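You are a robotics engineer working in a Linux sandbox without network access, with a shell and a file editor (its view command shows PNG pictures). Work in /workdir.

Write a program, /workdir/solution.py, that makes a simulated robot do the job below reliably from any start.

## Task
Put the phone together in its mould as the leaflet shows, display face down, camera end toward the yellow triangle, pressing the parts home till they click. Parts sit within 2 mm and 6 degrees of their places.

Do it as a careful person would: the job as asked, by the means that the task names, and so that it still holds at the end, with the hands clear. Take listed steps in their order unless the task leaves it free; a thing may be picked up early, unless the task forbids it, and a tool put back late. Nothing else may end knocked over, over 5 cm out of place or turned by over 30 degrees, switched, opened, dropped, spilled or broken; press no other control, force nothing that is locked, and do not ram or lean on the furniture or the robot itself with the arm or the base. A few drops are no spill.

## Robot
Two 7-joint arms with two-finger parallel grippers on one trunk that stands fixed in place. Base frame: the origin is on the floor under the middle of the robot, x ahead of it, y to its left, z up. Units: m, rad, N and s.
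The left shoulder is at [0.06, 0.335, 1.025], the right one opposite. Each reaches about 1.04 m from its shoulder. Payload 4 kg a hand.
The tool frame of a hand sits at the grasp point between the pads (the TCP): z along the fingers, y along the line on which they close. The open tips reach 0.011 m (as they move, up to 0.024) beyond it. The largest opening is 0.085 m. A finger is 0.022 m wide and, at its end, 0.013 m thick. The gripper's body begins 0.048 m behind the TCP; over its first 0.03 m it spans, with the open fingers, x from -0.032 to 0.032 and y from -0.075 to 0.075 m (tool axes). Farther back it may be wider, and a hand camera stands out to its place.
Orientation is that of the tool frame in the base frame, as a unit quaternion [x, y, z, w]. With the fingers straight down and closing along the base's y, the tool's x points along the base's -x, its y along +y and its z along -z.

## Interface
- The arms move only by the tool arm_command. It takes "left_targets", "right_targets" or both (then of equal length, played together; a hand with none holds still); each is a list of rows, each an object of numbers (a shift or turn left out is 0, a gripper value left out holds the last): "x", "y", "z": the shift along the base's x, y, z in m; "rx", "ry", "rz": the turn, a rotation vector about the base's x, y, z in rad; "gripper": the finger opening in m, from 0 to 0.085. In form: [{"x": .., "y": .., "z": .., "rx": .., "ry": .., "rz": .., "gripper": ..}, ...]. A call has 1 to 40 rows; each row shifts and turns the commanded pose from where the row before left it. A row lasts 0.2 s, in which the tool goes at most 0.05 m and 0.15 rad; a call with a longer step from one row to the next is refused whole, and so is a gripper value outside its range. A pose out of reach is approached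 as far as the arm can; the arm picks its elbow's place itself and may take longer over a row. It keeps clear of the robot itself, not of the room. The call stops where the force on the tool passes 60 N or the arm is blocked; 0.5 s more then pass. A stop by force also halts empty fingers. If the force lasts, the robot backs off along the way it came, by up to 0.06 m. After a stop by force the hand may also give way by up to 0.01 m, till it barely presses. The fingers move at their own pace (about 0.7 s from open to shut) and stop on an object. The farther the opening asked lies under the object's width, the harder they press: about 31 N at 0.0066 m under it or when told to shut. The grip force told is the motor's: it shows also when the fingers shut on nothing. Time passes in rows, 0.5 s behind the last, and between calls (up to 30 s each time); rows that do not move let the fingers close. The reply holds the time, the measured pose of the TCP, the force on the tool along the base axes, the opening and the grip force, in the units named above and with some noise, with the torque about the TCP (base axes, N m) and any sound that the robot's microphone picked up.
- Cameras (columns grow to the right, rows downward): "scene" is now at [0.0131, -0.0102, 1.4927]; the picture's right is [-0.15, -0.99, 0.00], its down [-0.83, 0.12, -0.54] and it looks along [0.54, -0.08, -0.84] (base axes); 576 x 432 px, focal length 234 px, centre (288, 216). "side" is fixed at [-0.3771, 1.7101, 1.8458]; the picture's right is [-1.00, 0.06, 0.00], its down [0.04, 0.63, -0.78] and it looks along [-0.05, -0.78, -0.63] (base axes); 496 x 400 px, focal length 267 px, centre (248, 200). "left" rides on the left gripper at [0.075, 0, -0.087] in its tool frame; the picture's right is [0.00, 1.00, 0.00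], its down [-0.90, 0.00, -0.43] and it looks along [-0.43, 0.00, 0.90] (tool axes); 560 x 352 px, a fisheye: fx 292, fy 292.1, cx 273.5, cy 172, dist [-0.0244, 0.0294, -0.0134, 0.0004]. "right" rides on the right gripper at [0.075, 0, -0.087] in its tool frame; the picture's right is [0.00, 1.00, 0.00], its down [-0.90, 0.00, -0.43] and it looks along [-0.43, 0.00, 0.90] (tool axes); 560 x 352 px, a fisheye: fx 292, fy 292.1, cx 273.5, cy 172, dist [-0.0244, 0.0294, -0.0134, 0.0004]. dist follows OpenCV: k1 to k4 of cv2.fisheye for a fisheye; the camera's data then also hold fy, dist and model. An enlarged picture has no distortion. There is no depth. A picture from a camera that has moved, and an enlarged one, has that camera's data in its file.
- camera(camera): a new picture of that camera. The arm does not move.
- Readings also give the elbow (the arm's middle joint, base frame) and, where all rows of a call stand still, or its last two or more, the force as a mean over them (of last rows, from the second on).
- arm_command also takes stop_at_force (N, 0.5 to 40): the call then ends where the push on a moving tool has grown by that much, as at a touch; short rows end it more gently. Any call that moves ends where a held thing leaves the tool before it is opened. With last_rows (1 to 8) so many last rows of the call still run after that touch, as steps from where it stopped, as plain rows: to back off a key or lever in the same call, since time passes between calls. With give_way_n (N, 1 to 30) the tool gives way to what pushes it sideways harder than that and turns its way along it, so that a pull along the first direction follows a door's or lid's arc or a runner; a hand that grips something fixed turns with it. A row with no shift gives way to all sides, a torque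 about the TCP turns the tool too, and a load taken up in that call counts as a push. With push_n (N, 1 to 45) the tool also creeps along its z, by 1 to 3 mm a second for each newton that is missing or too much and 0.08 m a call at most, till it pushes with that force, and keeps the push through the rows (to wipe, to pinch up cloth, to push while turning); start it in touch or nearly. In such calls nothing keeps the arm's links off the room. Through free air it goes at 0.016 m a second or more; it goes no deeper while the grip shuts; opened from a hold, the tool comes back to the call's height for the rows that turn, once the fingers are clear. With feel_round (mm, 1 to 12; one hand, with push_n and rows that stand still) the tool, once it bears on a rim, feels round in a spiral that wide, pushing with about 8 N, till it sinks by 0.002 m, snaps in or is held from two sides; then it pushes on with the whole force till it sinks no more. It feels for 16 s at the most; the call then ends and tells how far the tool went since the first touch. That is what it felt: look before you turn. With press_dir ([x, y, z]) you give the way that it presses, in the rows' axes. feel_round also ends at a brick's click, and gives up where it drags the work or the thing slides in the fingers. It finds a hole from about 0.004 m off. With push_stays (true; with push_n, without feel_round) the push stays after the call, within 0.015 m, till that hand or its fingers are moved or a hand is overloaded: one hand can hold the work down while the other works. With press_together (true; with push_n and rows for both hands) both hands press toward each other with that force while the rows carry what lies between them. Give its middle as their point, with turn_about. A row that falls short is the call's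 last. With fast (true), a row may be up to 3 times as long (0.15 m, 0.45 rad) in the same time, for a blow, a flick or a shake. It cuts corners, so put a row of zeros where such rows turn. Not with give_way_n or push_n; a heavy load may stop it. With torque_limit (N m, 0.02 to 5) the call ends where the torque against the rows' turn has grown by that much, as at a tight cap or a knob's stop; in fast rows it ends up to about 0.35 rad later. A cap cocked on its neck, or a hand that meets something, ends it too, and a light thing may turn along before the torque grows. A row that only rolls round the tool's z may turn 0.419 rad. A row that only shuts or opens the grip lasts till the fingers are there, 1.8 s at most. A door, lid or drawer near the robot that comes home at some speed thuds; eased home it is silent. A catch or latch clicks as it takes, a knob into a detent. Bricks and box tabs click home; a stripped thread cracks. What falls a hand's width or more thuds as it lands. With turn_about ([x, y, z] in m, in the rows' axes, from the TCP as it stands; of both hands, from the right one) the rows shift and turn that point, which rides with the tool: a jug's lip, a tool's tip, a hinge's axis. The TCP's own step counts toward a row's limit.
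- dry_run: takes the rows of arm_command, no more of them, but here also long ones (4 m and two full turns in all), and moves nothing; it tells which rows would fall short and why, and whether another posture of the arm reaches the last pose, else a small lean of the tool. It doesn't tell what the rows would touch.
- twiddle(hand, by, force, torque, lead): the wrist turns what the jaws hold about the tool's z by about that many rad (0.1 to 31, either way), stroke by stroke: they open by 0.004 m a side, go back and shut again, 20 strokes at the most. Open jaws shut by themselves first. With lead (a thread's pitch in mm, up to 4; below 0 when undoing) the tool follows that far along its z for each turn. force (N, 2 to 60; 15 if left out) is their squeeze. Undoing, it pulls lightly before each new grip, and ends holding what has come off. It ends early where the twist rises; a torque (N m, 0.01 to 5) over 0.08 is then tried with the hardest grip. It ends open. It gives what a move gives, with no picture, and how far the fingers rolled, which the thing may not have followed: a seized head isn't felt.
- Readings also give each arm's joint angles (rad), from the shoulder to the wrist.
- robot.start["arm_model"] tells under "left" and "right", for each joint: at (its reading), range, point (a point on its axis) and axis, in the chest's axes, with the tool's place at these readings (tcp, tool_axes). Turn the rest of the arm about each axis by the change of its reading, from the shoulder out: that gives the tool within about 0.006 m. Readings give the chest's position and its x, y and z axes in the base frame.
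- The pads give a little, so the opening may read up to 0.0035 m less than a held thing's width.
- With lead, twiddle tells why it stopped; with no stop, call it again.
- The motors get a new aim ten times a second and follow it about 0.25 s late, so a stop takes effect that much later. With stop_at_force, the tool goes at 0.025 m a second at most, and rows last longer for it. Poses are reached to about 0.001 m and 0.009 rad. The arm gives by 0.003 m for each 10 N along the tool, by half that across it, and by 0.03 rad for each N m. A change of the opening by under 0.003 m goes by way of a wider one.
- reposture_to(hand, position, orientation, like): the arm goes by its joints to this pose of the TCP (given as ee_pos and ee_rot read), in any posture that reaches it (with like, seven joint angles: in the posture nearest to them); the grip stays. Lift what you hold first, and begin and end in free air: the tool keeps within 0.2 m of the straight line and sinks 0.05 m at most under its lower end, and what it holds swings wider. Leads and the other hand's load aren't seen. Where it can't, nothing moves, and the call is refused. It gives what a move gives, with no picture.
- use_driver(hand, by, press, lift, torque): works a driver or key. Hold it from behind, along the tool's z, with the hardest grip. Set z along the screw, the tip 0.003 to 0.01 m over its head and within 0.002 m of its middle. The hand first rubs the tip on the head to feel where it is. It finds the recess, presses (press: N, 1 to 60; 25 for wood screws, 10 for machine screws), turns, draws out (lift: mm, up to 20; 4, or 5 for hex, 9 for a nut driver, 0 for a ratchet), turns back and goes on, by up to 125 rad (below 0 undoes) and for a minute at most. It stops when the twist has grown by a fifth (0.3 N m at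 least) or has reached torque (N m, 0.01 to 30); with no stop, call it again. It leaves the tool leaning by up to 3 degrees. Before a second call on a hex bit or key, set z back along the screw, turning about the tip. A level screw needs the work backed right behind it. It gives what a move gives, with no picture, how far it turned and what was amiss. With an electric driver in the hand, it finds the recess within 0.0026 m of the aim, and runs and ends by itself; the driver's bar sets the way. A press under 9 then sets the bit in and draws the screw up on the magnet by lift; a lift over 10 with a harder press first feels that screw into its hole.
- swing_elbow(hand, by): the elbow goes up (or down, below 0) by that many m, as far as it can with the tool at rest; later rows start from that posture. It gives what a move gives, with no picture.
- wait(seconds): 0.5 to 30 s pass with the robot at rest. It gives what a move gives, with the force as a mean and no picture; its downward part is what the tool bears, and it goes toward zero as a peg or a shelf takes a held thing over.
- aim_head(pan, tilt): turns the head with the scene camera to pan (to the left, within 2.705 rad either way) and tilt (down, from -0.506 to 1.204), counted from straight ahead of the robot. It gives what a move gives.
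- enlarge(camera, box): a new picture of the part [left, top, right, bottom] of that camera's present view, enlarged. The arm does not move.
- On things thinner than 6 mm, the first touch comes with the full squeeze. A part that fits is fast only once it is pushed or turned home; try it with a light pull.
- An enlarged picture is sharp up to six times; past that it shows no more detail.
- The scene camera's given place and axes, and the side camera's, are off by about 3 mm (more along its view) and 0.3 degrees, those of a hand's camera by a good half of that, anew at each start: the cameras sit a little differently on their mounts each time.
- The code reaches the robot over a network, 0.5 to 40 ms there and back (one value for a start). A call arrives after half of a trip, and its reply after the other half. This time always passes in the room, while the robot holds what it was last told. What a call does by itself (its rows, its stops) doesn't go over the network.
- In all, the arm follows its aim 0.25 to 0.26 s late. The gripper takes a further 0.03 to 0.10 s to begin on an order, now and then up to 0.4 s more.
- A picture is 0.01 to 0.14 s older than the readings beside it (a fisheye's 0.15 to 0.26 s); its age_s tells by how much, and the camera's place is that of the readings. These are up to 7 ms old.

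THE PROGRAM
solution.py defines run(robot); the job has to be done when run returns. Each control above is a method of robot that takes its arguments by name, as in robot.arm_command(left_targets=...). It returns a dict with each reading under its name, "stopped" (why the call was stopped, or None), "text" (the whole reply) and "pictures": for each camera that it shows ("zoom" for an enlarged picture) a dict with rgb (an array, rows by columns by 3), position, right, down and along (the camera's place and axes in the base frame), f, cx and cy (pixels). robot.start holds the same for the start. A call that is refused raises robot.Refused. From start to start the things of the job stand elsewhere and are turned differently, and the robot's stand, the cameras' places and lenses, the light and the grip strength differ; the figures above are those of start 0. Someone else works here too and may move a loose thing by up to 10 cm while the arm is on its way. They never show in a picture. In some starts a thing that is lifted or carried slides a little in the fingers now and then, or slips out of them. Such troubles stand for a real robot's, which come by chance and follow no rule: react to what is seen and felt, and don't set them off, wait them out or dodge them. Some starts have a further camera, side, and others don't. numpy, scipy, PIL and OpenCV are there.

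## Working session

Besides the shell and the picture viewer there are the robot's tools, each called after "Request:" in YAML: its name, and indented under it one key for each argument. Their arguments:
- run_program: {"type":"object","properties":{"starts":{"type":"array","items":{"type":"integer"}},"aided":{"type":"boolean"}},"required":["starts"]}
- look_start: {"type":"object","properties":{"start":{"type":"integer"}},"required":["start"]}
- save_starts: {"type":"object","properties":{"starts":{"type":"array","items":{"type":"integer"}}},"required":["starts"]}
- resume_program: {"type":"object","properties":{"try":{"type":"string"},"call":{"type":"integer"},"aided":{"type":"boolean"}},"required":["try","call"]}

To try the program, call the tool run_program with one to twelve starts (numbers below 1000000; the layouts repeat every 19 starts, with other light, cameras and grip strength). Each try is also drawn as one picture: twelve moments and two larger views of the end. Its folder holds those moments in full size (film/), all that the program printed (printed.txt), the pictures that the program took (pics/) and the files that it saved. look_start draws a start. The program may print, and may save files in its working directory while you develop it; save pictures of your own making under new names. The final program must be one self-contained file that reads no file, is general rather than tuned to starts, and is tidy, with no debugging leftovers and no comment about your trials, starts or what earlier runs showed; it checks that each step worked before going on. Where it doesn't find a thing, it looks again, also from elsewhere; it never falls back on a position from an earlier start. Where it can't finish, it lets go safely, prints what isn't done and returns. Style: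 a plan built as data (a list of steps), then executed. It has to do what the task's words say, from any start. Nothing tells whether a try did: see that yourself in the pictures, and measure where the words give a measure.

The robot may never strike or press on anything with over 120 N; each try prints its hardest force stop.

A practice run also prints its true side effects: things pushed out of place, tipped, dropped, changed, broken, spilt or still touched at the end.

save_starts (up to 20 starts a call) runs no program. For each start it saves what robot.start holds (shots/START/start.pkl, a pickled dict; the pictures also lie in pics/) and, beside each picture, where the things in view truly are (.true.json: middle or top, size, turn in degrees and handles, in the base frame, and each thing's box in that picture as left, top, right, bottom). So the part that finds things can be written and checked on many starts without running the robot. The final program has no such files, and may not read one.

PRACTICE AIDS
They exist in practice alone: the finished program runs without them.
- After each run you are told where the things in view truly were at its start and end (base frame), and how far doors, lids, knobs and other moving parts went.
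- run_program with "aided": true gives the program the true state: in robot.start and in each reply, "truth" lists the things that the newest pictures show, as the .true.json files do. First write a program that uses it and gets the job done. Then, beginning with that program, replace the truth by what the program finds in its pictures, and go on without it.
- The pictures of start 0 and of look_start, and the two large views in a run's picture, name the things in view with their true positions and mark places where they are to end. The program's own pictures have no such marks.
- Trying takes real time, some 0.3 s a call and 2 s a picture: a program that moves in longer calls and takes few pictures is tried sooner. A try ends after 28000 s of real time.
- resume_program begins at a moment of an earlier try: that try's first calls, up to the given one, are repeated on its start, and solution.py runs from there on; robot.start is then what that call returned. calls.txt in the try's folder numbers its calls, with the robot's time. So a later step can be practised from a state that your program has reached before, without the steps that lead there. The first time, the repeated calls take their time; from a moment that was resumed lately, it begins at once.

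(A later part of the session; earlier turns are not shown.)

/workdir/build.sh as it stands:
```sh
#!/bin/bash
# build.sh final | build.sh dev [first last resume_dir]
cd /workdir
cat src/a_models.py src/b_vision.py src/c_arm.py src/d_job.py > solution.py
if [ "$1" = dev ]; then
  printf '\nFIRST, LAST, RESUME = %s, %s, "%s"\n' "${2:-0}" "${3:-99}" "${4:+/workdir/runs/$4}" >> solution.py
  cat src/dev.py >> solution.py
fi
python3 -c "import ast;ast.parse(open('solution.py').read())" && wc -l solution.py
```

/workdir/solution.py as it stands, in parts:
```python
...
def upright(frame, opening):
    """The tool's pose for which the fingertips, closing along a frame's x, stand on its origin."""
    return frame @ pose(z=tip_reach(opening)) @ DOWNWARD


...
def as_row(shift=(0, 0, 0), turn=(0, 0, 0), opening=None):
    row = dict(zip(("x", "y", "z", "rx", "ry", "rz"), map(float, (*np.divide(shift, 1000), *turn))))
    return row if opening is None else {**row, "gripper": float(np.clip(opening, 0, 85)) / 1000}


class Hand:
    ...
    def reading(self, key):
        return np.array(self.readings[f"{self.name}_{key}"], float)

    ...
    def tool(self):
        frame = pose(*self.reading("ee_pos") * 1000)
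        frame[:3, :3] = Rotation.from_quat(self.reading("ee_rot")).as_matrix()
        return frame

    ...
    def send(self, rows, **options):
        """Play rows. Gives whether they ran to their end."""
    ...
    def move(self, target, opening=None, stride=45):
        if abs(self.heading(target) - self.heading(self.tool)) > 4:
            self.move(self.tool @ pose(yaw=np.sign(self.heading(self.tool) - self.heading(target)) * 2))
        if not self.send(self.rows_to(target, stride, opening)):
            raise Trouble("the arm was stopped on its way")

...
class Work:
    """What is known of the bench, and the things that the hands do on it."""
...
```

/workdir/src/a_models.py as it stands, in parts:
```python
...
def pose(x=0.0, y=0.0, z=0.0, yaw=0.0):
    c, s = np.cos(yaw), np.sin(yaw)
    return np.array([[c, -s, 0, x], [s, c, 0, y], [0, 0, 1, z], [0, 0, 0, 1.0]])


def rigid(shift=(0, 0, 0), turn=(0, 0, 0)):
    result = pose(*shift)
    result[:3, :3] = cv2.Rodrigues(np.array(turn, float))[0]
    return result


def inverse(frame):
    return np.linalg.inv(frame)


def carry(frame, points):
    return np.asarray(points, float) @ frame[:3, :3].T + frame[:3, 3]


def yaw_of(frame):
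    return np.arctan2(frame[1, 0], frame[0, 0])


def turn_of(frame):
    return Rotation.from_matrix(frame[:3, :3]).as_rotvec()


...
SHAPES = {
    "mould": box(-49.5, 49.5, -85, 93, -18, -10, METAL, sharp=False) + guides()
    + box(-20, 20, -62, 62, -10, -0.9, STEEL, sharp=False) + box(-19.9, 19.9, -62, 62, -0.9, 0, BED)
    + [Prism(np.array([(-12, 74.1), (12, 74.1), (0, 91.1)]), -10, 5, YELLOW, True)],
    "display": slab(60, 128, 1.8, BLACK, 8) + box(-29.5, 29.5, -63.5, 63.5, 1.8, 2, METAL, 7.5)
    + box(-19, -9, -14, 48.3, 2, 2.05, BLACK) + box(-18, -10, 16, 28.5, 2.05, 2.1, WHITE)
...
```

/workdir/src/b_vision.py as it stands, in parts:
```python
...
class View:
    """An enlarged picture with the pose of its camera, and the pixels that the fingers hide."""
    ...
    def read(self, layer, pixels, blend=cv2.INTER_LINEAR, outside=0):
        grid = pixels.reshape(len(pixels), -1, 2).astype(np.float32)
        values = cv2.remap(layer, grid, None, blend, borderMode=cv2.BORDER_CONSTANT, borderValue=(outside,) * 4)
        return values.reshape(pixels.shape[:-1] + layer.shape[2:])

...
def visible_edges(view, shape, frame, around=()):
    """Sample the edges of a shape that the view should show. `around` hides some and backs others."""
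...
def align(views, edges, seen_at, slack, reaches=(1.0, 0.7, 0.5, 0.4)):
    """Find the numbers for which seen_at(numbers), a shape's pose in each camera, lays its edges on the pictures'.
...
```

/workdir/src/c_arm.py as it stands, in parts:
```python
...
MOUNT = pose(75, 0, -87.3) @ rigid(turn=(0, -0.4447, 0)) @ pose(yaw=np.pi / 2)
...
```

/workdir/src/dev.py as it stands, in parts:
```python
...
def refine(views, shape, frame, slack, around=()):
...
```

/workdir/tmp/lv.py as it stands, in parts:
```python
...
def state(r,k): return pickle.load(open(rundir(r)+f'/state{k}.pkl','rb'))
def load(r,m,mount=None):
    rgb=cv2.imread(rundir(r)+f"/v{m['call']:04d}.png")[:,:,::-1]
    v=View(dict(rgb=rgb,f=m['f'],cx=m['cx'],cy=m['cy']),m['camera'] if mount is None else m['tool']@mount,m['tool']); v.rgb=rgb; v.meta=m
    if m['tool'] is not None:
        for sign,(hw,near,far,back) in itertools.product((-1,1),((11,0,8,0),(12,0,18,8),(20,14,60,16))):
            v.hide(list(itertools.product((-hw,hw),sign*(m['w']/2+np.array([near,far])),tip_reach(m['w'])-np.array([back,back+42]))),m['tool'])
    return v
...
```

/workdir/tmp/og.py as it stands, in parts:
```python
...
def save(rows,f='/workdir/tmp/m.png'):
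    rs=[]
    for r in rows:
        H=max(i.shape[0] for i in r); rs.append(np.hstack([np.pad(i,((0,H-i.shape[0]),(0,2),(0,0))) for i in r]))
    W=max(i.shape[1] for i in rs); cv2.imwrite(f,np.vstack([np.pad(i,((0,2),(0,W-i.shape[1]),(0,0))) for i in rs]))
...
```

```bash
cd /workdir && cat tmp/lv.py tmp/tv.py tmp/t2.py | head -150; cat runs/012_start0/log.txt | cut -c1-200
```

```text
import sys,pickle,glob,time
exec(''.join(open(f'/workdir/src/{n}.py').read() for n in ('a_models','b_vision','c_arm','d_job')))
np.set_printoptions(precision=2,suppress=True,linewidth=200)
_t=open('/workdir/tmp/tv.py').read(); exec(_t[_t.index('def overlay'):_t.index('ALIAS')])
def rundir(r): return glob.glob(f'/workdir/runs/{int(r):03d}_*')[0]
def views(r): return {m['call']:m for m in pickle.load(open(rundir(r)+'/views.pkl','rb'))}
def state(r,k): return pickle.load(open(rundir(r)+f'/state{k}.pkl','rb'))
def load(r,m,mount=None):
    rgb=cv2.imread(rundir(r)+f"/v{m['call']:04d}.png")[:,:,::-1]
    v=View(dict(rgb=rgb,f=m['f'],cx=m['cx'],cy=m['cy']),m['camera'] if mount is None else m['tool']@mount,m['tool']); v.rgb=rgb; v.meta=m
    if m['tool'] is not None:
        for sign,(hw,near,far,back) in itertools.product((-1,1),((11,0,8,0),(12,0,18,8),(20,14,60,16))):
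            v.hide(list(itertools.product((-hw,hw),sign*(m['w']/2+np.array([near,far])),tip_reach(m['w'])-np.array([back,back+42]))),m['tool'])
    return v
def ortho(v,frame,z,box,ppm,grid=True,gain=1):
    xs=np.arange(box[0],box[1],1/ppm); ys=np.arange(box[3],box[2],-1/ppm)
    P=np.stack(np.broadcast_arrays(xs[None],ys[:,None],z),-1); px=v.project(P,frame).astype(np.float32)
    im=cv2.remap(np.ascontiguousarray(v.rgb[:,:,::-1]),px,None,cv2.INTER_CUBIC); im=np.clip(im*float(gain),0,255).astype(np.uint8)
    if grid:
        for x in range(int(np.ceil(box[0])),int(box[1])+1):
            u=int(round((x-box[0])*ppm)); cv2.line(im,(u,0),(u,10 if x%5==0 else 4),(0,255,255))
            if x%5==0: cv2.putText(im,str(x),(u-8,22),0,0.4,(0,255,255))
        for y in range(int(np.ceil(box[2])),int(box[3])+1):
            u=int(round((box[3]-y)*ppm)); cv2.line(im,(0,u),(10 if y%5==0 else 4,u),(0,255,255))
            if y%5==0: cv2.putText(im,str(y),(12,u+4),0,0.4,(0,255,255))
    return im
import sys,pickle,json,time
exec(open('/workdir/src/a_models.py').read()+open('/workdir/src/b_vision.py').read())
np.set_printoptions(precision=2,suppress=True,linewidth=200)
NOM=pose(75,0,-87.3); NOM[:3,:3]=Rotation.from_matrix(np.array([[0,1,0],[-0.9028,0,-0.4302],[-0.4302,0,0.9028]]).T).as_matrix()
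MNT={'left':np.array([-1.67,0.6,-0.91,-2.06,-1.8,-1.92]),'right':np.array([-0.42,2.49,0.8,-2.15,6.06,-0.7])}
def mk(c):
    T=pose(*np.array(c['ee'][0])*1000); T[:3,:3]=Rotation.from_quat(c['ee'][1]).as_matrix()
    m=MNT[c['hand']]
    v=View(c,T@pose(*m[:3])@NOM@rigid(turn=m[3:]/1000),T); v.rgb=c['rgb']; return v
def overlay(v,shape,frame,around=(),crop=True,size=330):
    im=np.ascontiguousarray(v.rgb[:,:,::-1]).copy(); e=visible_edges(v,shape,frame,around)
    im[v.hidden>0]=im[v.hidden>0]*0.7+(0,0,60)
    if len(e.points):
        seen=inverse(v.camera)@frame; px,n=edge_pixels(v,e,seen); f,nn,tr=match_edges(v,e,seen,0.4)
    else: px=f=nn=tr=np.zeros((0,2))
    b=v.project(bounds(shape),frame); c=(b.max(0)+b.min(0))/2; h=(b.max(0)-b.min(0)).max()*0.6 if crop else 280
    if not crop: c=np.array([280,280.])
    k=size/2/h; A=np.array([[-k,0,size/2+k*c[0]],[0,-k,size/2+k*c[1]]]); im=cv2.warpAffine(im,A,(size,size),flags=cv2.INTER_CUBIC)
    for p,q,n_,t,cc in zip(px,f,nn,tr,e.contrast):
        ok=abs((p-q)@n_)<0.3 and t>0.15; u=A@[*p,1]
        cv2.circle(im,(int(u[0]*16),int(u[1]*16)),10,((0,255,0) if cc.any() else (255,255,0)) if ok else (0,0,255),-1,cv2.LINE_AA,4)
    return im
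def grid(ims,n,f='/workdir/tmp/m.png'):
    ims=list(ims)
    while len(ims)%n: ims.append(ims[0]*0)
    cv2.imwrite(f,np.vstack([np.hstack(ims[i:i+n]) for i in range(0,len(ims),n)]))
ALIAS={'cleaned display':'display','small battery':'battery','phone back':'back'}
if __name__=='__main__':
    S=pickle.load(open('runs/008_start0/save.pkl','rb'))
    ims=[]
    for t in json.load(open('/workdir/shots/0/pics/000_scene.true.json'))['things']:
        n=t['name']; sh=SHAPES[ALIAS.get(n,n)]; T0=pose(t['centre'][0]*1000,t['centre'][1]*1000,753,np.radians(t['yaw'])); out=[];V=[]
        t0=time.time()
        for k in 'abc':
            v=mk(S[n+'_'+k]); V.append(v)
            s,T=candidates(v,sh,T0[:3,3]+[4,-3,0],12,yaw_range(sh,-np.pi/2,0.3))[0]
            T=sweep(v,sh,T,(1.6,1.6,0,0,0,1.4)); F=refine([v],sh,T,(2,2,0,0,0,2)); d=inverse(T0)@F.pose
            out.append(f'{s:.2f} {F.support:.2f} ({d[0,3]:5.2f},{d[1,3]:5.2f},{np.degrees(yaw_of(d)):4.1f})')
            if k=='b': ims.append(overlay(v,sh,F.pose))
        F=refine(V,sh,F.pose,(2,2,2,0,0,2))
        print(f'{n:16s}',' | '.join(out),f'| z {F.pose[2,3]-753:.2f} {F.support:.2f} {time.time()-t0:.1f}s')
    grid(ims,6)
exec(open('/workdir/tmp/tv.py').read().split("if __name__")[0])
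S=pickle.load(open('runs/008_start0/save.pkl','rb'))
def given(c):
    return Rotation.from_matrix(np.array([c['right'],c['down'],c['along']]).T@NOM[:3,:3].T)
BIAS={h:Rotation.from_rotvec(np.mean([(given(c)*Rotation.from_quat(c['ee'][1]).inv()).as_rotvec() for c in S.values() if c['hand']==h],0)) for h in ('left','right')}
def tool(c,mode):
    T=pose(*np.array(c['ee'][0])*1000)
    T[:3,:3]=(Rotation.from_quat(c['ee'][1]) if mode=='quat' else BIAS[c['hand']].inv()*given(c) if mode=='bias' else given(c)).as_matrix()
    return T
def mkv(c,mode,mount):
    T=tool(c,mode); v=View(c,T@mount,T); v.rgb=c['rgb']; return v
def calib(cs,mode,M0):
    mount=NOM.copy(); M=M0.copy(); sh=SHAPES['mould']
    V=[mkv(c,mode,mount) for c in cs]
    # coarse: each view on its own
    F=[sweep(v,sh,M,(5,5,0,0,0,1.4)) for v in V]
    F=[refine([v],sh,f,(2,2,2,0,0,2)) for v,f in zip(V,F)]
    pts=bounds(sh)*0.6
    from scipy.optimize import least_squares
    def res(x):
        m=mount@rigid(x[:3],x[3:6]/150); Mx=M@pose(*x[6:9],x[9]/100)
        return np.concatenate([(v.pixels(carry(inverse(v.tool@m)@Mx,pts))-v.project(pts,f.pose)).ravel()/v.scale(M) for v,f in zip(V,F)]+[x[:6]*0.2])
    x=least_squares(res,np.zeros(10)).x
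    mount=mount@rigid(x[:3],x[3:6]/150); M=M@pose(*x[6:9],x[9]/100)
    for it in range(2):
        V=[mkv(c,mode,mount) for c in cs]
        E=[visible_edges(v,sh,M) for v in V]
        x,s=align(V,E,lambda x:[inverse(v.camera@rigid(x[:3],x[3:6]/150))@M@pose(*x[6:9],x[9]/100) for v in V],[2,2,2,1,1,1,5,5,5,5])
        mount=mount@rigid(x[:3],x[3:6]/150); M=M@pose(*x[6:9],x[9]/100)
    V=[mkv(c,mode,mount) for c in cs]
    each=np.array([(inverse(M)@refine([v],sh,M,(2,2,0,0,0,2)).pose)[:2,3] for v in V])
    return mount,M,s,each
if __name__=='__main__':
  MN={}
  for mode in ('quat','bias','given'):
    for h in ('left','right'):
      for sub in (range(12),(0,2,5,7,9),(0,5,9),(0,2,5)):
        mount,M,s,each=calib([S[f'mould_{h}_{k}'] for k in sub],mode,pose(503,-14,758,-np.pi/2))
        d=inverse(NOM)@mount
        if len(sub)==12: MN[mode,h]=mount
        print(mode,h,len(sub),'M',M[:3,3],np.round(np.degrees(yaw_of(M)),2),'mount',d[:3,3],turn_of(d)*1000,'s %.2f'%s,'rms',each.std(0))
  for mode in ('quat','bias'):
    D=[];Z=[]
    for t in json.load(open('/workdir/shots/0/pics/000_scene.true.json'))['things']:
        n=t['name']; sh=SHAPES[ALIAS.get(n,n)]; T0=pose(t['centre'][0]*1000,t['centre'][1]*1000,753,np.radians(t['yaw']))
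        V=[mkv(S[n+'_'+k],mode,MN[mode,S[n+'_'+k]['hand']]) for k in 'abc']
        d=np.array([(inverse(T0)@refine([v],sh,T0,(2,2,0,0,0,2)).pose)[:2,3] for v in V]); F=refine(V,sh,T0,(2,2,2,0,0,2))
        D.append(d-d.mean(0)); Z.append(F.pose[2,3]-753)
    D=np.array(D); print(mode,D.mean(0).ravel(),D.std(0).ravel(),np.array(Z))
    ov1 sixdof middle frame s=0.69 at [ 0.18 -0.16  3.27] deg [ 0.15 -0.06  0.03] moved [ 0.18 -0.16  0.67]
    ov2 sixdof middle frame s=0.69 at [ 0.18 -0.16  3.27] deg [ 0.15 -0.05  0.03] moved [-0.  0.  0.]
P after snap [ 0.18 -0.16  3.27] [ 0.15 -0.05  0.03] 0.6921463972550514 [('cleaned display', [0.758, 0.76], 0), ('middle frame', [0.76, 0.764], 0)]
  [244] grip(1): tips [ 0.58 -6.   10.  ] w=0.0 gf=25.5 F=[-0.4  0.2 -0.2]
P centre 5.7/-0 4.7/1 4.6/0 3.7/1 3.7/1 3.7/-1 3.6/3 3.5/4 3.5/5 3.5/5 3.4/6 3.5/6 3.4/10
P      
  [273] grip(1): tips [  0.54 -27.77   8.8 ] w=0.0 gf=24.9 F=[ 0.2 -0.6  0. ]
P near 4.9/1 4.8/0 4.7/3 4.5/2 4.2/5 4.2/5 4.0/6 4.0/7 4.0/6 3.9/8
P      
  [296] grip(1): tips [-1.14 36.23  9.4 ] w=0.0 gf=25.0 F=[-1.1 -0.3 -0.9]
P far 4.6/0 4.6/1 3.8/1 3.6/2 3.6/2 3.5/5 3.5/4 3.5/6 3.5/7 3.4/8 3.4/8 3.4/8 3.3/10
P      
    ov3 sixdof middle frame s=0.57 at [0.05 0.37 3.27] deg [0.09 0.1  0.05] moved [0.05 0.37 0.67]
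    ov4 sixdof middle frame s=0.57 at [0.05 0.37 3.27] deg [0.08 0.09 0.06] moved [-0.  0.  0.]
P after light [0.05 0.37 3.27] [0.08 0.09 0.06] 0.5731428571428572 [('cleaned display', [0.758, 0.76], 0), ('middle frame', [0.76, 0.764], 0)]
  [336] grip(1): tips [-0.91 37.26  8.3 ] w=0.0 gf=24.9 F=[-0.3 -0.8 -0.2]
P far 5.5/-1 4.5/1 4.6/0 3.7/0 3.5/2 3.2/3 3.2/2 3.2/4 3.4/4 3.4/4 3.4/7 3.4/6 3.2/9 3.2/11 3.1/11 3.2/15
P      3.1/18 3.1/20 3.1/21 3.0/22 3.0/24 3.0/26 3.0/30
  [371] grip(1): tips [-0.07 60.67 10.6 ] w=0.0 gf=24.4 F=[0.1 0.2 0.5]
P rim far 7.2/-1 6.2/-0 5.7/1 5.5/2 5.4/2 5.4/2 5.4/2 5.3/3 5.3/4 5.3/4 5.3/5 5.2/7 5.2/8 5.2/11 5.2/11 5.2/14
P      5.1/17 5.1/18 5.1/20 5.1/23 5.0/27
  [407] grip(1): tips [ -1.47 -59.37  11.5 ] w=0.0 gf=24.7 F=[0.6 0.2 0.5]
P rim near 7.6/-0 7.6/-1 6.6/-1 5.9/-1 5.8/-0 5.4/1 5.3/2 5.3/2 5.5/4 5.5/3 5.4/6 5.3/6 5.2/9 5.3/12 5.3/14 5.2/17
P      5.1/21 5.1/22 5.1/24 5.0/26
    ov5 sixdof middle frame s=0.66 at [0.14 0.22 3.2 ] deg [0.19 0.   0.04] moved [0.14 0.22 0.6 ]
    ov6 sixdof middle frame s=0.66 at [0.14 0.22 3.21] deg [ 0.18 -0.04  0.04] moved [-0.01 -0.01  0.01]
P after hard [0.14 0.22 3.21] [ 0.18 -0.04  0.04] 0.6567536454336147 [('cleaned display', [0.758, 0.76], 0), ('middle frame', [0.76, 0.764], 0)]
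```

```bash
cd /workdir && cat > tmp/t5.py <<'E'
exec(open('/workdir/tmp/lv.py').read())
import json
S=pickle.load(open('runs/008_start0/save.pkl','rb')); st=state(10,2)
print({k:(v[:3,3],np.degrees(yaw_of(v))) for k,v in st['moulds'].items()})
M={'left':st['mounts'][0],'right':st['mounts'][1]}
for h in M: d=inverse(MOUNT)@M[h]; print(h,d[:3,3],turn_of(d)*1000)
def mkv(c,mount):
    T=pose(*np.array(c['ee'][0])*1000); T[:3,:3]=Rotation.from_quat(c['ee'][1]).as_matrix()
    v=View(c,T@mount,T); v.rgb=c['rgb']; return v
ALIAS={'cleaned display':'display','small battery':'battery','phone back':'back'}
# 12-view calibration, z free
def calib(h,zfree=5):
    mount=M[h]; mo=st['moulds'][h]; sh=SHAPES['mould']
    for it in range(3):
        V=[mkv(S[f'mould_{h}_{k}'],mount) for k in range(12)]
        E=[visible_edges(v,sh,mo) for v in V]
        x,s=align(V,E,lambda x:[inverse(v.camera@rigid(x[:3],x[3:6]/150))@mo@pose(*x[6:9],x[9]/100) for v in V],[2,2,2,1,1,1,5,5,zfree,5])
        mount=mount@rigid(x[:3],x[3:6]/150); mo=mo@pose(*x[6:9],x[9]/100)
    d=inverse(MOUNT)@mount; print('12view',h,mo[:3,3],np.degrees(yaw_of(mo)),d[:3,3],turn_of(d)*1000,s)
    return mount
M2={h:calib(h) for h in M}
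for t in json.load(open('/workdir/shots/0/pics/000_scene.true.json'))['things']:
    n=t['name']; sh=SHAPES[ALIAS.get(n,n)]; T0=pose(t['centre'][0]*1000,t['centre'][1]*1000,753,np.radians(t['yaw'])); out=[]
    for mm in (M,M2):
        V=[mkv(S[n+'_'+k],mm[S[n+'_'+k]['hand']]) for k in 'abc']
        f=T0
        for _ in range(2): F=refine(V,sh,f,(2,2,2,0,0,2)); f=F.pose
        out.append(f'z {F.pose[2,3]-753:5.2f} s {F.support:.2f}')
    print(f'{n:16s}',S[n+'_a']['hand'],out,[np.round(carry(inverse(T0),v.camera[:3,3])) for v in V])
E
python3 tmp/t5.py
```

```text
{'left': (array([504.89, -15.17, 757.62]), np.float64(-89.9767564309044)), 'right': (array([505.01, -15.08, 757.92]), np.float64(-89.70112630988147))}
left [-0.61  1.84  0.46] [-1.69  3.58 -0.59]
right [1.9  1.12 0.71] [ 0.95  8.99 -6.03]
12view left [505.01 -15.26 757.77] -89.99648308023119 [0.51 1.27 0.73] [-4.73 -1.88 -1.86] 0.8375987361769353
12view right [504.9  -15.1  757.76] -89.9738670064187 [2.3  0.27 1.21] [-2.36  7.2  -0.77] 0.8635080012550989
cleaned display  left ['z  0.14 s 0.57', 'z  0.10 s 0.59'] [array([ -2., -24., 180.]), array([  -4., -113.,  136.]), array([116.,  -2., 138.])]
earpiece         right ['z  0.54 s 0.92', 'z -0.02 s 0.96'] [array([ -2., -24., 162.]), array([  -3., -105.,  129.]), array([-106.,    5.,  126.])]
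selfie camera    right ['z  0.55 s 0.81', 'z  0.21 s 0.97'] [array([ -3., -24., 166.]), array([  -4., -104.,  127.]), array([-105.,    5.,  129.])]
vibration motor  right ['z  0.56 s 0.73', 'z  0.35 s 0.85'] [array([ -4., -26., 164.]), array([  -5., -104.,  129.]), array([-106.,    4.,  127.])]
middle frame     left ['z  0.28 s 0.65', 'z  0.18 s 0.65'] [array([ -1., -28., 179.]), array([  -2., -115.,  140.]), array([116.,  -2., 140.])]
main board       left ['z  0.11 s 0.82', 'z  0.09 s 0.82'] [array([  1., -24., 178.]), array([  -2., -116.,  139.]), array([113.,  -3., 140.])]
board cover      left ['z  0.09 s 0.98', 'z -0.03 s 0.96'] [array([ -1., -24., 167.]), array([  -4., -105.,  129.]), array([104.,  -3., 128.])]
small battery    left ['z -0.55 s 0.74', 'z -0.67 s 0.78'] [array([  0., -25., 177.]), array([  -1., -114.,  139.]), array([113.,  -1., 140.])]
link cable       left ['z  0.19 s 0.88', 'z  0.07 s 0.87'] [array([ -1., -26., 182.]), array([  -4., -114.,  142.]), array([116.,  -4., 140.])]
phone back       right ['z  0.17 s 0.66', 'z -0.10 s 0.66'] [array([ -2., -25., 180.]), array([  -5., -118.,  139.]), array([-113.,    5.,  141.])]
charging board   right ['z  0.72 s 0.77', 'z  0.45 s 0.84'] [array([ -3., -23., 165.]), array([  -3., -105.,  129.]), array([-104.,    5.,  125.])]
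main camera      right ['z  0.14 s 0.87', 'z -0.33 s 0.96'] [array([ -1., -22., 165.]), array([  -4., -106.,  128.]), array([-106.,    3.,  129.])]
wide camera      right ['z  0.43 s 0.86', 'z -0.01 s 0.93'] [array([ -3., -26., 165.]), array([  -4., -103.,  129.]), array([-107.,    4.,  127.])]
loudspeaker      right ['z  0.83 s 0.73', 'z  0.78 s 0.92'] [array([ -2., -25., 162.]), array([  -5., -105.,  126.]), array([-103.,    3.,  130.])]
port cover       right ['z  0.67 s 0.83', 'z  0.35 s 0.97'] [array([ -3., -25., 164.]), array([  -5., -106.,  127.]), array([-107.,    3.,  127.])]
lens cover       right ['z  0.71 s 0.78', 'z  0.34 s 0.87'] [array([ -2., -24., 164.]), array([  -4., -106.,  130.]), array([-106.,    3.,  125.])]
```

```bash
cd /workdir
cat > tmp/e4.py <<'E'
TAIL=1
def _run(robot):
    w = Work(robot); h = w.hands[0]
    h.move(upright(pose(520, 30, 800, -np.pi/2), 0))
    def rep(tag):
        print(' ', tag, np.round(h.tool[:3,3]-p0,1), np.round(turn_of(h.tool@inverse(T0))*1000,0), np.round((h.reading('joint angles')-q0)*1000).astype(int))
    T0=h.tool; p0=T0[:3,3].copy(); q0=h.reading('joint angles')
    for i in range(14): h.send([as_row((0,0,-0.25))]); rep(f'z {-0.25*(i+1)}')
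    for i in range(14): h.send([as_row((0,0,0.25))]); rep(f'z {-3.5+0.25*(i+1)}')
    for i in range(12): h.send([as_row((0,0.25,0))]); rep(f'y {0.25*(i+1)}')
    for i in range(12): h.send([as_row((0,-0.25,0))]); rep(f'y {3-0.25*(i+1)}')
    for i in range(3): h.send([as_row()]*5); rep('still')
    for i in range(12): h.send([as_row((0,0.25,6)),as_row(),as_row((0,0,-3)),as_row((0,0,-3))]); rep(f'hop y {0.25*(i+1)}')
    for i in range(12): h.send([as_row((0.25,0,0)),as_row((4,4,4),(0.02,0.02,0.03)),as_row(),as_row((-4,-4,-4),(-0.02,-0.02,-0.03))]); rep(f'hop3 x {0.25*(i+1)}')
    print('done')
E
./build.sh dev && cat tmp/e4.py >> solution.py
```

```text
1052 solution.py
```

Request:
run_program:
  starts: [0]
  aided: true

```text
start 0: the program ran to its end; ended at 76 s after 80 calls; force stops 0; side effects: none; picture: runs/013_start0/film.png
truly, at the start (base frame, m): cleaned display middle [0.438, 0.174, 0.754], turned -89.0 degrees; earpiece middle [0.421, -0.223, 0.755], turned -89.0 degrees; selfie camera middle [0.469, -0.222, 0.755], turned -89.0 degrees; vibration motor middle [0.517, -0.221, 0.755], turned -89.0 degrees; middle frame middle [0.439, 0.084, 0.755], turned -89.0 degrees; main board middle [0.548, 0.175, 0.754], turned -89.0 degrees; board cover middle [0.549, 0.085, 0.754], turned -89.0 degrees; small battery middle [0.622, 0.176, 0.755], turned -89.0 degrees; link cable middle [0.623, 0.086, 0.755], turned -89.0 degrees; phone back middle [0.463, -0.132, 0.756], turned -89.0 degrees; charging board middle [0.583, -0.116, 0.755], turned -89.0 degrees; main camera middle [0.584, -0.174, 0.755], turned -89.0 degrees; wide camera middle [0.585, -0.232, 0.755], turned -89.0 degrees; loudspeaker middle [0.647, -0.115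, 0.755], turned -89.0 degrees; port cover middle [0.648, -0.173, 0.755], turned -89.0 degrees; lens cover middle [0.649, -0.231, 0.754], turned -89.0 degrees
truly, at the end (base frame, m): cleaned display middle [0.438, 0.174, 0.754], turned -89.0 degrees; earpiece middle [0.421, -0.223, 0.755], turned -89.0 degrees; selfie camera middle [0.469, -0.222, 0.755], turned -89.0 degrees; vibration motor middle [0.517, -0.221, 0.755], turned -89.0 degrees; middle frame middle [0.439, 0.084, 0.755], turned -89.0 degrees; main board middle [0.548, 0.175, 0.754], turned -89.0 degrees; board cover middle [0.549, 0.085, 0.754], turned -89.0 degrees; small battery middle [0.622, 0.176, 0.755], turned -89.0 degrees; link cable middle [0.623, 0.086, 0.755], turned -89.0 degrees; phone back middle [0.463, -0.132, 0.756], turned -89.0 degrees; charging board middle [0.583, -0.116, 0.755], turned -89.0 degrees; main camera middle [0.584, -0.174, 0.755], turned -89.0 degrees; wide camera middle [0.585, -0.232, 0.755], turned -89.0 degrees; loudspeaker middle [0.647, -0.115, 0.755], turned -89.0 degrees; port cover middle [0.648, -0.173, 0.755], turned -89.0 degrees; lens cover middle [0.649, -0.231, 0.754], turned -89.0 degrees
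done
```

```bash
cd /workdir && cat runs/013_start0/log.txt
```

```text
  z -0.25 [0.5 0.9 0.6] [-4. -2.  0.] [-4 -2 -1  3  0 -4  1]
  z -0.5 [0.4 0.8 0.8] [-4. -2.  0.] [-4 -2 -1  3  0 -4  1]
  z -0.75 [0.4 0.8 0.7] [-4. -2.  0.] [-4 -2 -1  3  0 -4  1]
  z -1.0 [ 0.6  1.1 -0.4] [-4. -2.  0.] [-4  0 -1  3  0 -5  1]
  z -1.25 [ 0.6  1.  -0.3] [-4. -2.  0.] [-4  0 -1  3  0 -5  1]
  z -1.5 [ 0.2 -0.2 -1.6] [-4. -2.  0.] [ 0  2  0  3  2 -7  0]
  z -1.75 [ 0.3 -0.1 -1.5] [-4. -2.  0.] [-2  2 -1  3  2 -7  0]
  z -2.0 [ 0.3 -0.1 -1.5] [-4. -2.  0.] [-2  2 -1  3  2 -7  0]
  z -2.25 [ 0.3 -0.1 -1.5] [-4. -2.  0.] [-2  2 -1  3  2 -7  0]
  z -2.5 [ 0.6  0.8 -2.2] [-4. -2.  0.] [ -4   2   0   5   2 -11   0]
  z -2.75 [ 0.1 -0.1 -2.5] [-4. -2.  0.] [ 0  4  0  3  2 -9 -2]
  z -3.0 [ 0.1  0.1 -2.6] [-4. -2.  0.] [-2  4  0  3  2 -9 -2]
  z -3.25 [ 0.3  1.2 -2.4] [-4. -2.  0.] [ -4   2   0   7   2 -11   0]
  z -3.5 [ 0.3  1.  -2.3] [-4. -2.  0.] [ -4   2   0   5   2 -11   0]
  z -3.25 [ 0.3  1.1 -2.4] [-4. -2.  0.] [ -4   2   0   5   2 -11   0]
  z -3.0 [ 0.3  1.  -2.4] [-4. -2.  0.] [ -4   2   0   5   2 -11   0]
  z -2.75 [ 0.2 -0.2 -1.6] [-4. -2.  0.] [-2  2 -1  3  2 -7  0]
  z -2.5 [ 0.3  0.  -1.6] [-4. -2.  0.] [-2  2 -1  3  2 -7  0]
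  z -2.25 [ 0.3  0.  -1.6] [-4. -2.  0.] [-2  2 -1  3  2 -7  0]
  z -2.0 [ 0.3  0.  -1.6] [-4. -2.  0.] [-2  2 -1  3  2 -7  0]
  z -1.75 [ 0.3  0.  -1.6] [-4. -2.  0.] [-2  2 -1  3  2 -7  0]
  z -1.5 [ 0.6  1.1 -1.6] [-4. -2.  0.] [-4  2 -1  5  2 -7  0]
  z -1.25 [ 0.6  1.  -1.4] [-4. -2.  0.] [-4  0 -1  5  2 -7  0]
  z -1.0 [ 0.6  1.1 -0.3] [-4. -2.  0.] [-4  0 -1  3  2 -5  1]
  z -0.75 [ 0.6  1.2 -0.4] [-4. -2.  0.] [-4  0 -1  3  2 -5  1]
  z -0.5 [ 0.1 -0.1 -0.3] [-4. -2.  0.] [-2  0 -1  1  2 -4  0]
  z -0.25 [ 0.2  0.  -0.5] [-4. -2.  0.] [-2  0 -1  1  2 -4  0]
  z 0.0 [ 0.2  0.  -0.4] [-4. -2.  0.] [-2  0 -1  1  2 -4  0]
  y 0.25 [ 0.2  0.  -0.4] [-4. -2.  0.] [-2  0 -1  1  2 -4  0]
  y 0.5 [ 0.5  1.  -0.2] [-4. -2.  0.] [-4  0 -1  3  2 -5  1]
  y 0.75 [ 0.5  0.8 -0.1] [-4. -2.  0.] [-4  0 -1  3  2 -5  0]
  y 1.0 [ 0.5  0.8 -0.2] [-4. -2.  0.] [-4  0 -1  3  2 -5  0]
  y 1.25 [ 0.4  0.8 -0.2] [-4. -2.  0.] [-4  0 -1  3  2 -5  0]
  y 1.5 [ 0.8  2.  -0.2] [-4. -2.  0.] [-6 -2 -3  5  2 -5  1]
  y 1.75 [ 0.8  1.9 -0.1] [-4. -2.  0.] [-6 -2 -3  5  2 -5  1]
  y 2.0 [ 0.7  1.9 -0.2] [-4. -2.  0.] [-6 -2 -3  5  2 -5  1]
  y 2.25 [ 0.7  1.9 -0.2] [-4. -2.  0.] [-6 -2 -3  5  2 -5  1]
  y 2.5 [ 0.7  1.9 -0.1] [-4. -2.  0.] [-6 -2 -3  5  2 -5  1]
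  y 2.75 [ 0.6  3.  -0.5] [-4. -2.  0.] [-9 -2 -3  7  2 -7  3]
  y 3.0 [ 0.6  2.9 -0.3] [-4. -2.  0.] [-7 -2 -3  7  2 -7  3]
  y 2.75 [ 0.6  2.9 -0.4] [-4. -2.  0.] [-7 -2 -3  7  2 -7  3]
  y 2.5 [-0.4  3.2 -0.1] [-4. -2.  0.] [-7 -3 -3 12  2 -9  1]
  y 2.25 [-0.4  2.  -0.2] [-4. -2.  0.] [-6 -3 -3  8  2 -7  0]
  y 2.0 [-0.5  2.1 -0.4] [-4. -2.  0.] [-6 -3 -3  8  2 -7  0]
  y 1.75 [ 0.5  1.8 -0.2] [-4. -2.  0.] [-6 -2 -3  5  2 -5  1]
  y 1.5 [0.3 1.7 0.1] [-4. -2.  0.] [-6 -2 -3  7  2 -5  1]
  y 1.25 [0.3 1.7 0.1] [-4. -2.  0.] [-6 -2 -3  7  2 -5  1]
  y 1.0 [0.1 0.9 0.4] [-4. -2.  0.] [-4 -2 -3  5  2 -5  0]
  y 0.75 [-0.1  0.8  0. ] [-4. -2.  0.] [-4 -2 -3  5  2 -5  0]
  y 0.5 [-0.1  0.9  0.1] [-4. -2.  0.] [-4 -2 -3  5  2 -5  0]
  y 0.25 [-0.1 -0.3  0. ] [-4. -2.  0.] [-2  0 -3  3  2 -4 -2]
  y 0.0 [ 0.  -0.2  0. ] [-4. -2.  0.] [-2  0 -3  3  2 -4 -2]
  still [ 0.  -0.3  0. ] [-4. -2.  0.] [-2  0 -3  3  2 -4 -2]
  still [ 0.  -0.3  0.1] [-4. -2.  0.] [-2  0 -3  3  2 -4 -2]
  still [ 0.  -0.3  0. ] [-4. -2.  0.] [-2  0 -3  3  2 -4 -2]
  hop y 0.25 [-0.1 -0.2 -0.8] [-4. -2.  0.] [-2  0 -3  3  3 -5 -2]
  hop y 0.5 [-0.1  0.2 -0.1] [-4. -2.  0.] [-4  0 -5  3  3 -4 -2]
  hop y 0.75 [-0.2  0.3  0.5] [-4. -2.  0.] [-6 -2 -7  3  3 -2 -2]
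  hop y 1.0 [0.3 0.6 0.8] [-4. -2.  0.] [-6  0 -8  1  5  0 -2]
  hop y 1.25 [0.2 0.8 0.1] [-4. -2.  0.] [-7  0 -8  3  7 -4 -4]
  hop y 1.5 [0.4 1.3 0.5] [-4. -2.  0.] [  3  -5  13   3 -12  -5  10]
  hop y 1.75 [0.1 1.6 0. ] [-4. -2.  0.] [  1  -3  11   7 -10  -9  10]
  hop y 2.0 [ 0.1  0.7 -0.2] [-4. -2.  0.] [ 3 -3  9  5 -9 -7  8]
  hop y 2.25 [-0.1  1.7  0.3] [-4. -2.  0.] [ 0 -5  7  7 -9 -7  8]
  hop y 2.5 [0.3 2.8 0.6] [-4. -2.  0.] [-2 -5  7  8 -7 -9  8]
  hop y 2.75 [-0.1  3.   0.4] [-4. -2.  0.] [-4 -5  6  8 -7 -7  8]
  hop y 3.0 [-0.1  3.5  1. ] [-4. -2.  0.] [-6 -7  4 10 -5 -7  7]
  hop3 x 0.25 [0.1 3.5 1.5] [-2. -2.  2.] [-6 -7  4  7 -5 -4  7]
  hop3 x 0.5 [0.  2.7 0.4] [-6.  2.  0.] [-7 -3  0  5 -5 -4  7]
  hop3 x 0.75 [0.1 3.2 0.1] [-6.  2.  0.] [-9 -3 -1  7 -5 -4  7]
  hop3 x 1.0 [0.3 1.7 0.5] [-6.  4.  0.] [-7  0 -1  1 -5  0  7]
  hop3 x 1.25 [0.7 3.  0.8] [-8.  2. -2.] [-13  -3  -5   5  -3  -4  10]
  hop3 x 1.5 [1.1 2.6 1.5] [-2.  2. -2.] [-7  0 -3 -4 -2  7  8]
  hop3 x 1.75 [1.6 3.2 1.3] [-6. -0.  2.] [-11  -2  -5   1   0  -2   5]
  hop3 x 2.0 [1.3 2.7 1.1] [-6. -0.  2.] [-11  -2  -7   3   0  -2   5]
  hop3 x 2.25 [1.6 1.9 0.6] [0. 2. 0.] [-6  4 -5 -7  2  9  3]
  hop3 x 2.5 [1.9 2.  1.4] [-6. -2.  4.] [-11  -2  -7   0   2  -2   1]
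  hop3 x 2.75 [2.4 2.7 0.4] [-8. -2.  2.] [ -2  -5  14   3 -17  -9  19]
  hop3 x 3.0 [2.9 3.2 0. ] [-4. -4. -2.] [  0  -3  14   3 -14  -9  19]
done
```

```bash
cd /workdir && python3 - <<'E'
import pickle,numpy as np
s=pickle.load(open('shots/0/start.pkl','rb'))
print(s.keys())
import json
print(json.dumps(s['arm_model'])[:2500])
print({k:v for k,v in s.items() if k.startswith('chest')})
for k in (0,1,2,3):
    s=pickle.load(open(f'shots/{k}/start.pkl','rb'))
    print(np.round(np.degrees(s['left_joint angles']),2), s['chest position'], s['chest axes'])
E
```

```text
dict_keys(['stopped', 'text', 'time_s', 'left_ee_pos', 'left_ee_rot', 'left_ft_force', 'left_torque', 'left_grip_width', 'left_finger_force', 'left_joint angles', 'left_elbow', 'right_ee_pos', 'right_ee_rot', 'right_ft_force', 'right_torque', 'right_grip_width', 'right_finger_force', 'right_joint angles', 'right_elbow', 'chest position', 'chest axes', 'head pan, tilt', 'pictures', 'arm_model'])
{"left": {"at": [0.05027, 0.51993, -0.49183, 1.40115, 0.24731, 1.28177, 2.58448], "range": [[-3.05433, 3.05433], [-2.19911, 2.19911], [-3.05433, 3.05433], [0.03491, 2.53073], [-3.05433, 3.05433], [-2.04204, 2.04204], [-3.05433, 3.05433]], "point": [[0.06, 0.33, -0.1284], [0.0603, 0.3354, 0.0], [0.165, 0.3365, 0.1826], [0.2665, 0.3257, 0.3667], [0.4331, 0.2146, 0.3088], [0.5192, 0.1607, 0.2786], [0.5191, 0.1606, 0.1111]], "axis": [[0.0, 0.0, -1.0], [0.0503, 0.9987, 0.0], [0.4962, -0.025, 0.8679], [0.4537, 0.8597, -0.2346], [0.8135, -0.507, -0.285], [0.5289, 0.8487, 0.0], [0.0001, 0.0, -1.0]], "slides": [false, false, false, false, false, false, false], "tcp": [0.5191, 0.1606, -0.0309], "tool_axes": [[-1.0, 0.0003, -0.0001], [0.0003, 1.0, 0.0], [0.0001, 0.0, -1.0]]}, "right": {"at": [0.56304, 0.56182, 0.96045, 1.48213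, -0.4653, 1.33849, -2.70962], "range": [[-3.05433, 3.05433], [-2.19911, 2.19911], [-3.05433, 3.05433], [0.03491, 2.53073], [-3.05433, 3.05433], [-2.04204, 2.04204], [-3.05433, 3.05433]], "point": [[0.06, -0.33, -0.1284], [0.0629, -0.3345, 0.0], [0.1611, -0.2801, 0.178], [0.2576, -0.2148, 0.3533], [0.4437, -0.2943, 0.3027], [0.5374, -0.3373, 0.2784], [0.5377, -0.3371, 0.111]], "axis": [[0.0, 0.0, 1.0], [-0.5337, 0.8457, 0.0], [-0.4506, -0.2844, -0.8462], [0.2805, 0.8548, -0.4366], [-0.8841, 0.4072, 0.2292], [0.4184, 0.9083, 0.0002], [-0.0009, 0.0002, 1.0]], "slides": [false, false, false, false, false, false, false], "tcp": [0.5378, -0.3372, -0.0311], "tool_axes": [[-1.0, -0.0002, -0.0009], [-0.0002, 1.0, -0.0002], [0.0009, -0.0002, -1.0]]}}
{'chest position': [0.0, 0.0001, 1.0249], 'chest axes': [[1.0, -0.0002, 0.0], [0.0002, 1.0, 0.0], [0.0, 0.0, 1.0]]}
[  2.92  29.79 -28.19  80.27  14.21  73.4  148.11] [0.0, 0.0001, 1.0249] [[1.0, -0.0002, 0.0], [0.0002, 1.0, 0.0], [0.0, 0.0, 1.0]]
[ -3.78  16.67 -38.39  83.08  10.43  83.82 145.47] [0.0001, -0.0001, 1.0247] [[1.0, -0.0002, 0.0], [0.0002, 1.0, 0.0], [0.0, 0.0, 1.0]]
[  6.07  18.79 -30.02  81.88   9.4   81.82 143.93] [0.0001, -0.0001, 1.0246] [[1.0, -0.0002, 0.0], [0.0002, 1.0, 0.0], [0.0, 0.0, 1.0]]
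[  6.59  34.72 -32.89  72.99  18.39  77.52 141.29] [-0.0001, 0.0, 1.0249] [[1.0, -0.0002, 0.0], [0.0002, 1.0, 0.0], [0.0, 0.0, 1.0]]
```

```bash
cd /workdir && python3 - <<'E'
import re,numpy as np
np.set_printoptions(precision=2,suppress=True,linewidth=200)
P=[];Q=[]
for l in open('runs/013_start0/log.txt'):
    b=re.findall(r'\[([^\]]*)\]',l)
    if len(b)==3: P.append(list(map(float,b[0].split()))); Q.append(list(map(float,b[2].split())))
P=np.array(P);Q=np.array(Q)
# best offset to lattice
d=1.7453
N=np.zeros_like(Q)
for j in range(7):
    o=min(np.linspace(0,d,50),key=lambda o:np.abs((Q[:,j]-o)/d-np.round((Q[:,j]-o)/d)).max()); N[:,j]=np.round((Q[:,j]-o)/d)
    print(j,np.abs((Q[:,j]-o)-N[:,j]*d).max())
A=np.column_stack([N,np.ones(len(N))]); X=np.linalg.lstsq(A,P,rcond=None)[0]; R=P-A@X
print(X.T); print(R.std(0)); print(R[:55].std(0)); 
for n,p,r in zip(N[:55],P,R): print(n.astype(int),p,r)
E
```

```text
0 0.39180204081632675
1 0.3971734693877551
2 0.41060204081632623
3 0.3891163265306121
4 0.49060000000000015
5 0.4159734693877546
6 0.3891163265306121
[[-0.11 -0.15  0.03 -0.44  0.24 -0.25  0.29 -0.42]
 [-0.64  0.01  0.63  0.38  0.5   0.33  0.27  0.38]
 [ 0.05 -0.7  -0.14 -0.19 -0.01  0.19  0.03  0.4 ]]
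[0.24 0.23 0.27]
[0.21 0.21 0.25]
[-3 -1 -1  1  0 -3  0] [0.5 0.9 0.6] [ 0.17 -0.16  0.26]
[-3 -1 -1  1  0 -3  0] [0.4 0.8 0.8] [ 0.07 -0.26  0.46]
[-3 -1 -1  1  0 -3  0] [0.4 0.8 0.7] [ 0.07 -0.26  0.36]
[-3  0 -1  1  0 -4  0] [ 0.6  1.1 -0.4] [0.17 0.37 0.15]
[-3  0 -1  1  0 -4  0] [ 0.6  1.  -0.3] [0.17 0.27 0.25]
[-1  1  0  1  1 -5 -1] [ 0.2 -0.2 -1.6] [-0.11 -0.18 -0.07]
[-2  1 -1  1  1 -5 -1] [ 0.3 -0.1 -1.5] [-0.08 -0.1  -0.06]
[-2  1 -1  1  1 -5 -1] [ 0.3 -0.1 -1.5] [-0.08 -0.1  -0.06]
[-2  1 -1  1  1 -5 -1] [ 0.3 -0.1 -1.5] [-0.08 -0.1  -0.06]
[-3  1  0  2  1 -7 -1] [ 0.6  0.8 -2.2] [ 0.02 -0.18 -0.01]
[-1  2  0  1  1 -6 -2] [ 0.1 -0.1 -2.5] [-0.01  0.51 -0.05]
[-2  2  0  1  1 -6 -2] [ 0.1  0.1 -2.6] [-0.12  0.07 -0.1 ]
[-3  1  0  3  1 -7 -1] [ 0.3  1.2 -2.4] [ 0.17 -0.16 -0.02]
[-3  1  0  2  1 -7 -1] [ 0.3  1.  -2.3] [-0.28  0.02 -0.11]
[-3  1  0  2  1 -7 -1] [ 0.3  1.1 -2.4] [-0.28  0.12 -0.21]
[-3  1  0  2  1 -7 -1] [ 0.3  1.  -2.4] [-0.28  0.02 -0.21]
[-2  1 -1  1  1 -5 -1] [ 0.2 -0.2 -1.6] [-0.18 -0.2  -0.16]
[-2  1 -1  1  1 -5 -1] [ 0.3  0.  -1.6] [-0.08  0.   -0.16]
[-2  1 -1  1  1 -5 -1] [ 0.3  0.  -1.6] [-0.08  0.   -0.16]
[-2  1 -1  1  1 -5 -1] [ 0.3  0.  -1.6] [-0.08  0.   -0.16]
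[-2  1 -1  1  1 -5 -1] [ 0.3  0.  -1.6] [-0.08  0.   -0.16]
[-3  1 -1  2  1 -5 -1] [ 0.6  1.1 -1.6] [0.56 0.09 0.07]
[-3  0 -1  2  1 -5 -1] [ 0.6  1.  -1.4] [ 0.41 -0.01 -0.43]
[-3  0 -1  1  1 -4  0] [ 0.6  1.1 -0.3] [-0.07 -0.14  0.26]
[-3  0 -1  1  1 -4  0] [ 0.6  1.2 -0.4] [-0.07 -0.04  0.16]
[-2  0 -1  0  1 -3 -1] [ 0.1 -0.1 -0.3] [-0.37 -0.38 -0.14]
[-2  0 -1  0  1 -3 -1] [ 0.2  0.  -0.5] [-0.27 -0.28 -0.34]
[-2  0 -1  0  1 -3 -1] [ 0.2  0.  -0.4] [-0.27 -0.28 -0.24]
[-2  0 -1  0  1 -3 -1] [ 0.2  0.  -0.4] [-0.27 -0.28 -0.24]
[-3  0 -1  1  1 -4  0] [ 0.5  1.  -0.2] [-0.17 -0.24  0.36]
[-3  0 -1  1  1 -4 -1] [ 0.5  0.8 -0.1] [ 0.12 -0.16  0.49]
[-3  0 -1  1  1 -4 -1] [ 0.5  0.8 -0.2] [ 0.12 -0.16  0.39]
[-3  0 -1  1  1 -4 -1] [ 0.4  0.8 -0.2] [ 0.02 -0.16  0.39]
[-4 -1 -2  2  1 -4  0] [ 0.8  2.  -0.2] [ 0.34  0.38 -0.25]
[-4 -1 -2  2  1 -4  0] [ 0.8  1.9 -0.1] [ 0.34  0.28 -0.15]
[-4 -1 -2  2  1 -4  0] [ 0.7  1.9 -0.2] [ 0.24  0.28 -0.25]
[-4 -1 -2  2  1 -4  0] [ 0.7  1.9 -0.2] [ 0.24  0.28 -0.25]
[-4 -1 -2  2  1 -4  0] [ 0.7  1.9 -0.1] [ 0.24  0.28 -0.15]
[-6 -1 -2  3  1 -5  1] [ 0.6  3.  -0.5] [-0.17 -0.22 -0.1 ]
[-5 -1 -2  3  1 -5  1] [ 0.6  2.9 -0.3] [-0.06  0.32  0.05]
[-5 -1 -2  3  1 -5  1] [ 0.6  2.9 -0.4] [-0.06  0.32 -0.05]
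[-5 -2 -2  6  1 -6  0] [-0.4  3.2 -0.1] [0.16 0.1  0.34]
[-4 -2 -2  4  1 -5 -1] [-0.4  2.  -0.2] [-0.08  0.24 -0.35]
[-4 -2 -2  4  1 -5 -1] [-0.5  2.1 -0.4] [-0.18  0.34 -0.55]
[-4 -1 -2  2  1 -4  0] [ 0.5  1.8 -0.2] [ 0.04  0.18 -0.25]
[-4 -1 -2  3  1 -4  0] [0.3 1.7 0.1] [ 0.29 -0.29  0.24]
[-4 -1 -2  3  1 -4  0] [0.3 1.7 0.1] [ 0.29 -0.29  0.24]
[-3 -1 -2  2  1 -4 -1] [0.1 0.9 0.4] [0.04 0.2  0.34]
[-3 -1 -2  2  1 -4 -1] [-0.1  0.8  0. ] [-0.16  0.1  -0.06]
[-3 -1 -2  2  1 -4 -1] [-0.1  0.9  0.1] [-0.16  0.2   0.04]
[-2  0 -2  1  1 -3 -2] [-0.1 -0.3  0. ] [ 0.2  -0.05  0.24]
[-2  0 -2  1  1 -3 -2] [ 0.  -0.2  0. ] [0.3  0.05 0.24]
[-2  0 -2  1  1 -3 -2] [ 0.  -0.3  0. ] [ 0.3  -0.05  0.24]
[-2  0 -2  1  1 -3 -2] [ 0.  -0.3  0.1] [ 0.3  -0.05  0.34]
[-2  0 -2  1  1 -3 -2] [ 0.  -0.3  0. ] [ 0.3  -0.05  0.24]
```

```bash
cd /workdir && cat > tmp/e4.py <<'E'
TAIL=1
def jac(h):
    m = h.robot.start['arm_model'][h.name]; T = np.eye(4); cols = []
    for at, p, a, q in zip(m['at'], m['point'], m['axis'], h.reading('joint angles')):
        p = np.multiply(p, 1000); cols.append((carry(T, p), T[:3, :3] @ a))
        T = T @ pose(*p) @ rigid(turn=np.multiply(a, q - at)) @ pose(*-p)
    tcp = carry(T, np.multiply(m['tcp'], 1000))
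    return np.array([np.r_[np.cross(a, tcp - p), a] for p, a in cols]).T
def _run(robot):
    w = Work(robot); h = w.hands[0]
    h.move(upright(pose(520, 30, 800, -np.pi/2), 0)); h.send([as_row()]*4)
    J = jac(h); print(J); print(np.linalg.svd(J)[2][-1], h.reading('joint angles'))
    def rep(tag):
        print(' ', tag, np.round(h.tool[:3,3]-p0,1), np.round(turn_of(h.tool@inverse(T0))*1000,0), np.round(np.degrees(h.reading('joint angles')-q0)*10).astype(int))
    T0=h.tool; p0=T0[:3,3].copy(); q0=h.reading('joint angles')
    for i in range(50): d=J[:,3]*0.0004; h.send([as_row(d[:3],d[3:])]); rep(f'j4 {0.4*(i+1):.1f}')
    for i in range(20): d=-J[:,3]*0.0004; h.send([as_row(d[:3],d[3:])]); rep(f'j4 {20-0.4*(i+1):.1f}')
    print('done')
E
./build.sh dev && cat tmp/e4.py >> solution.py
```

```text
1052 solution.py
```

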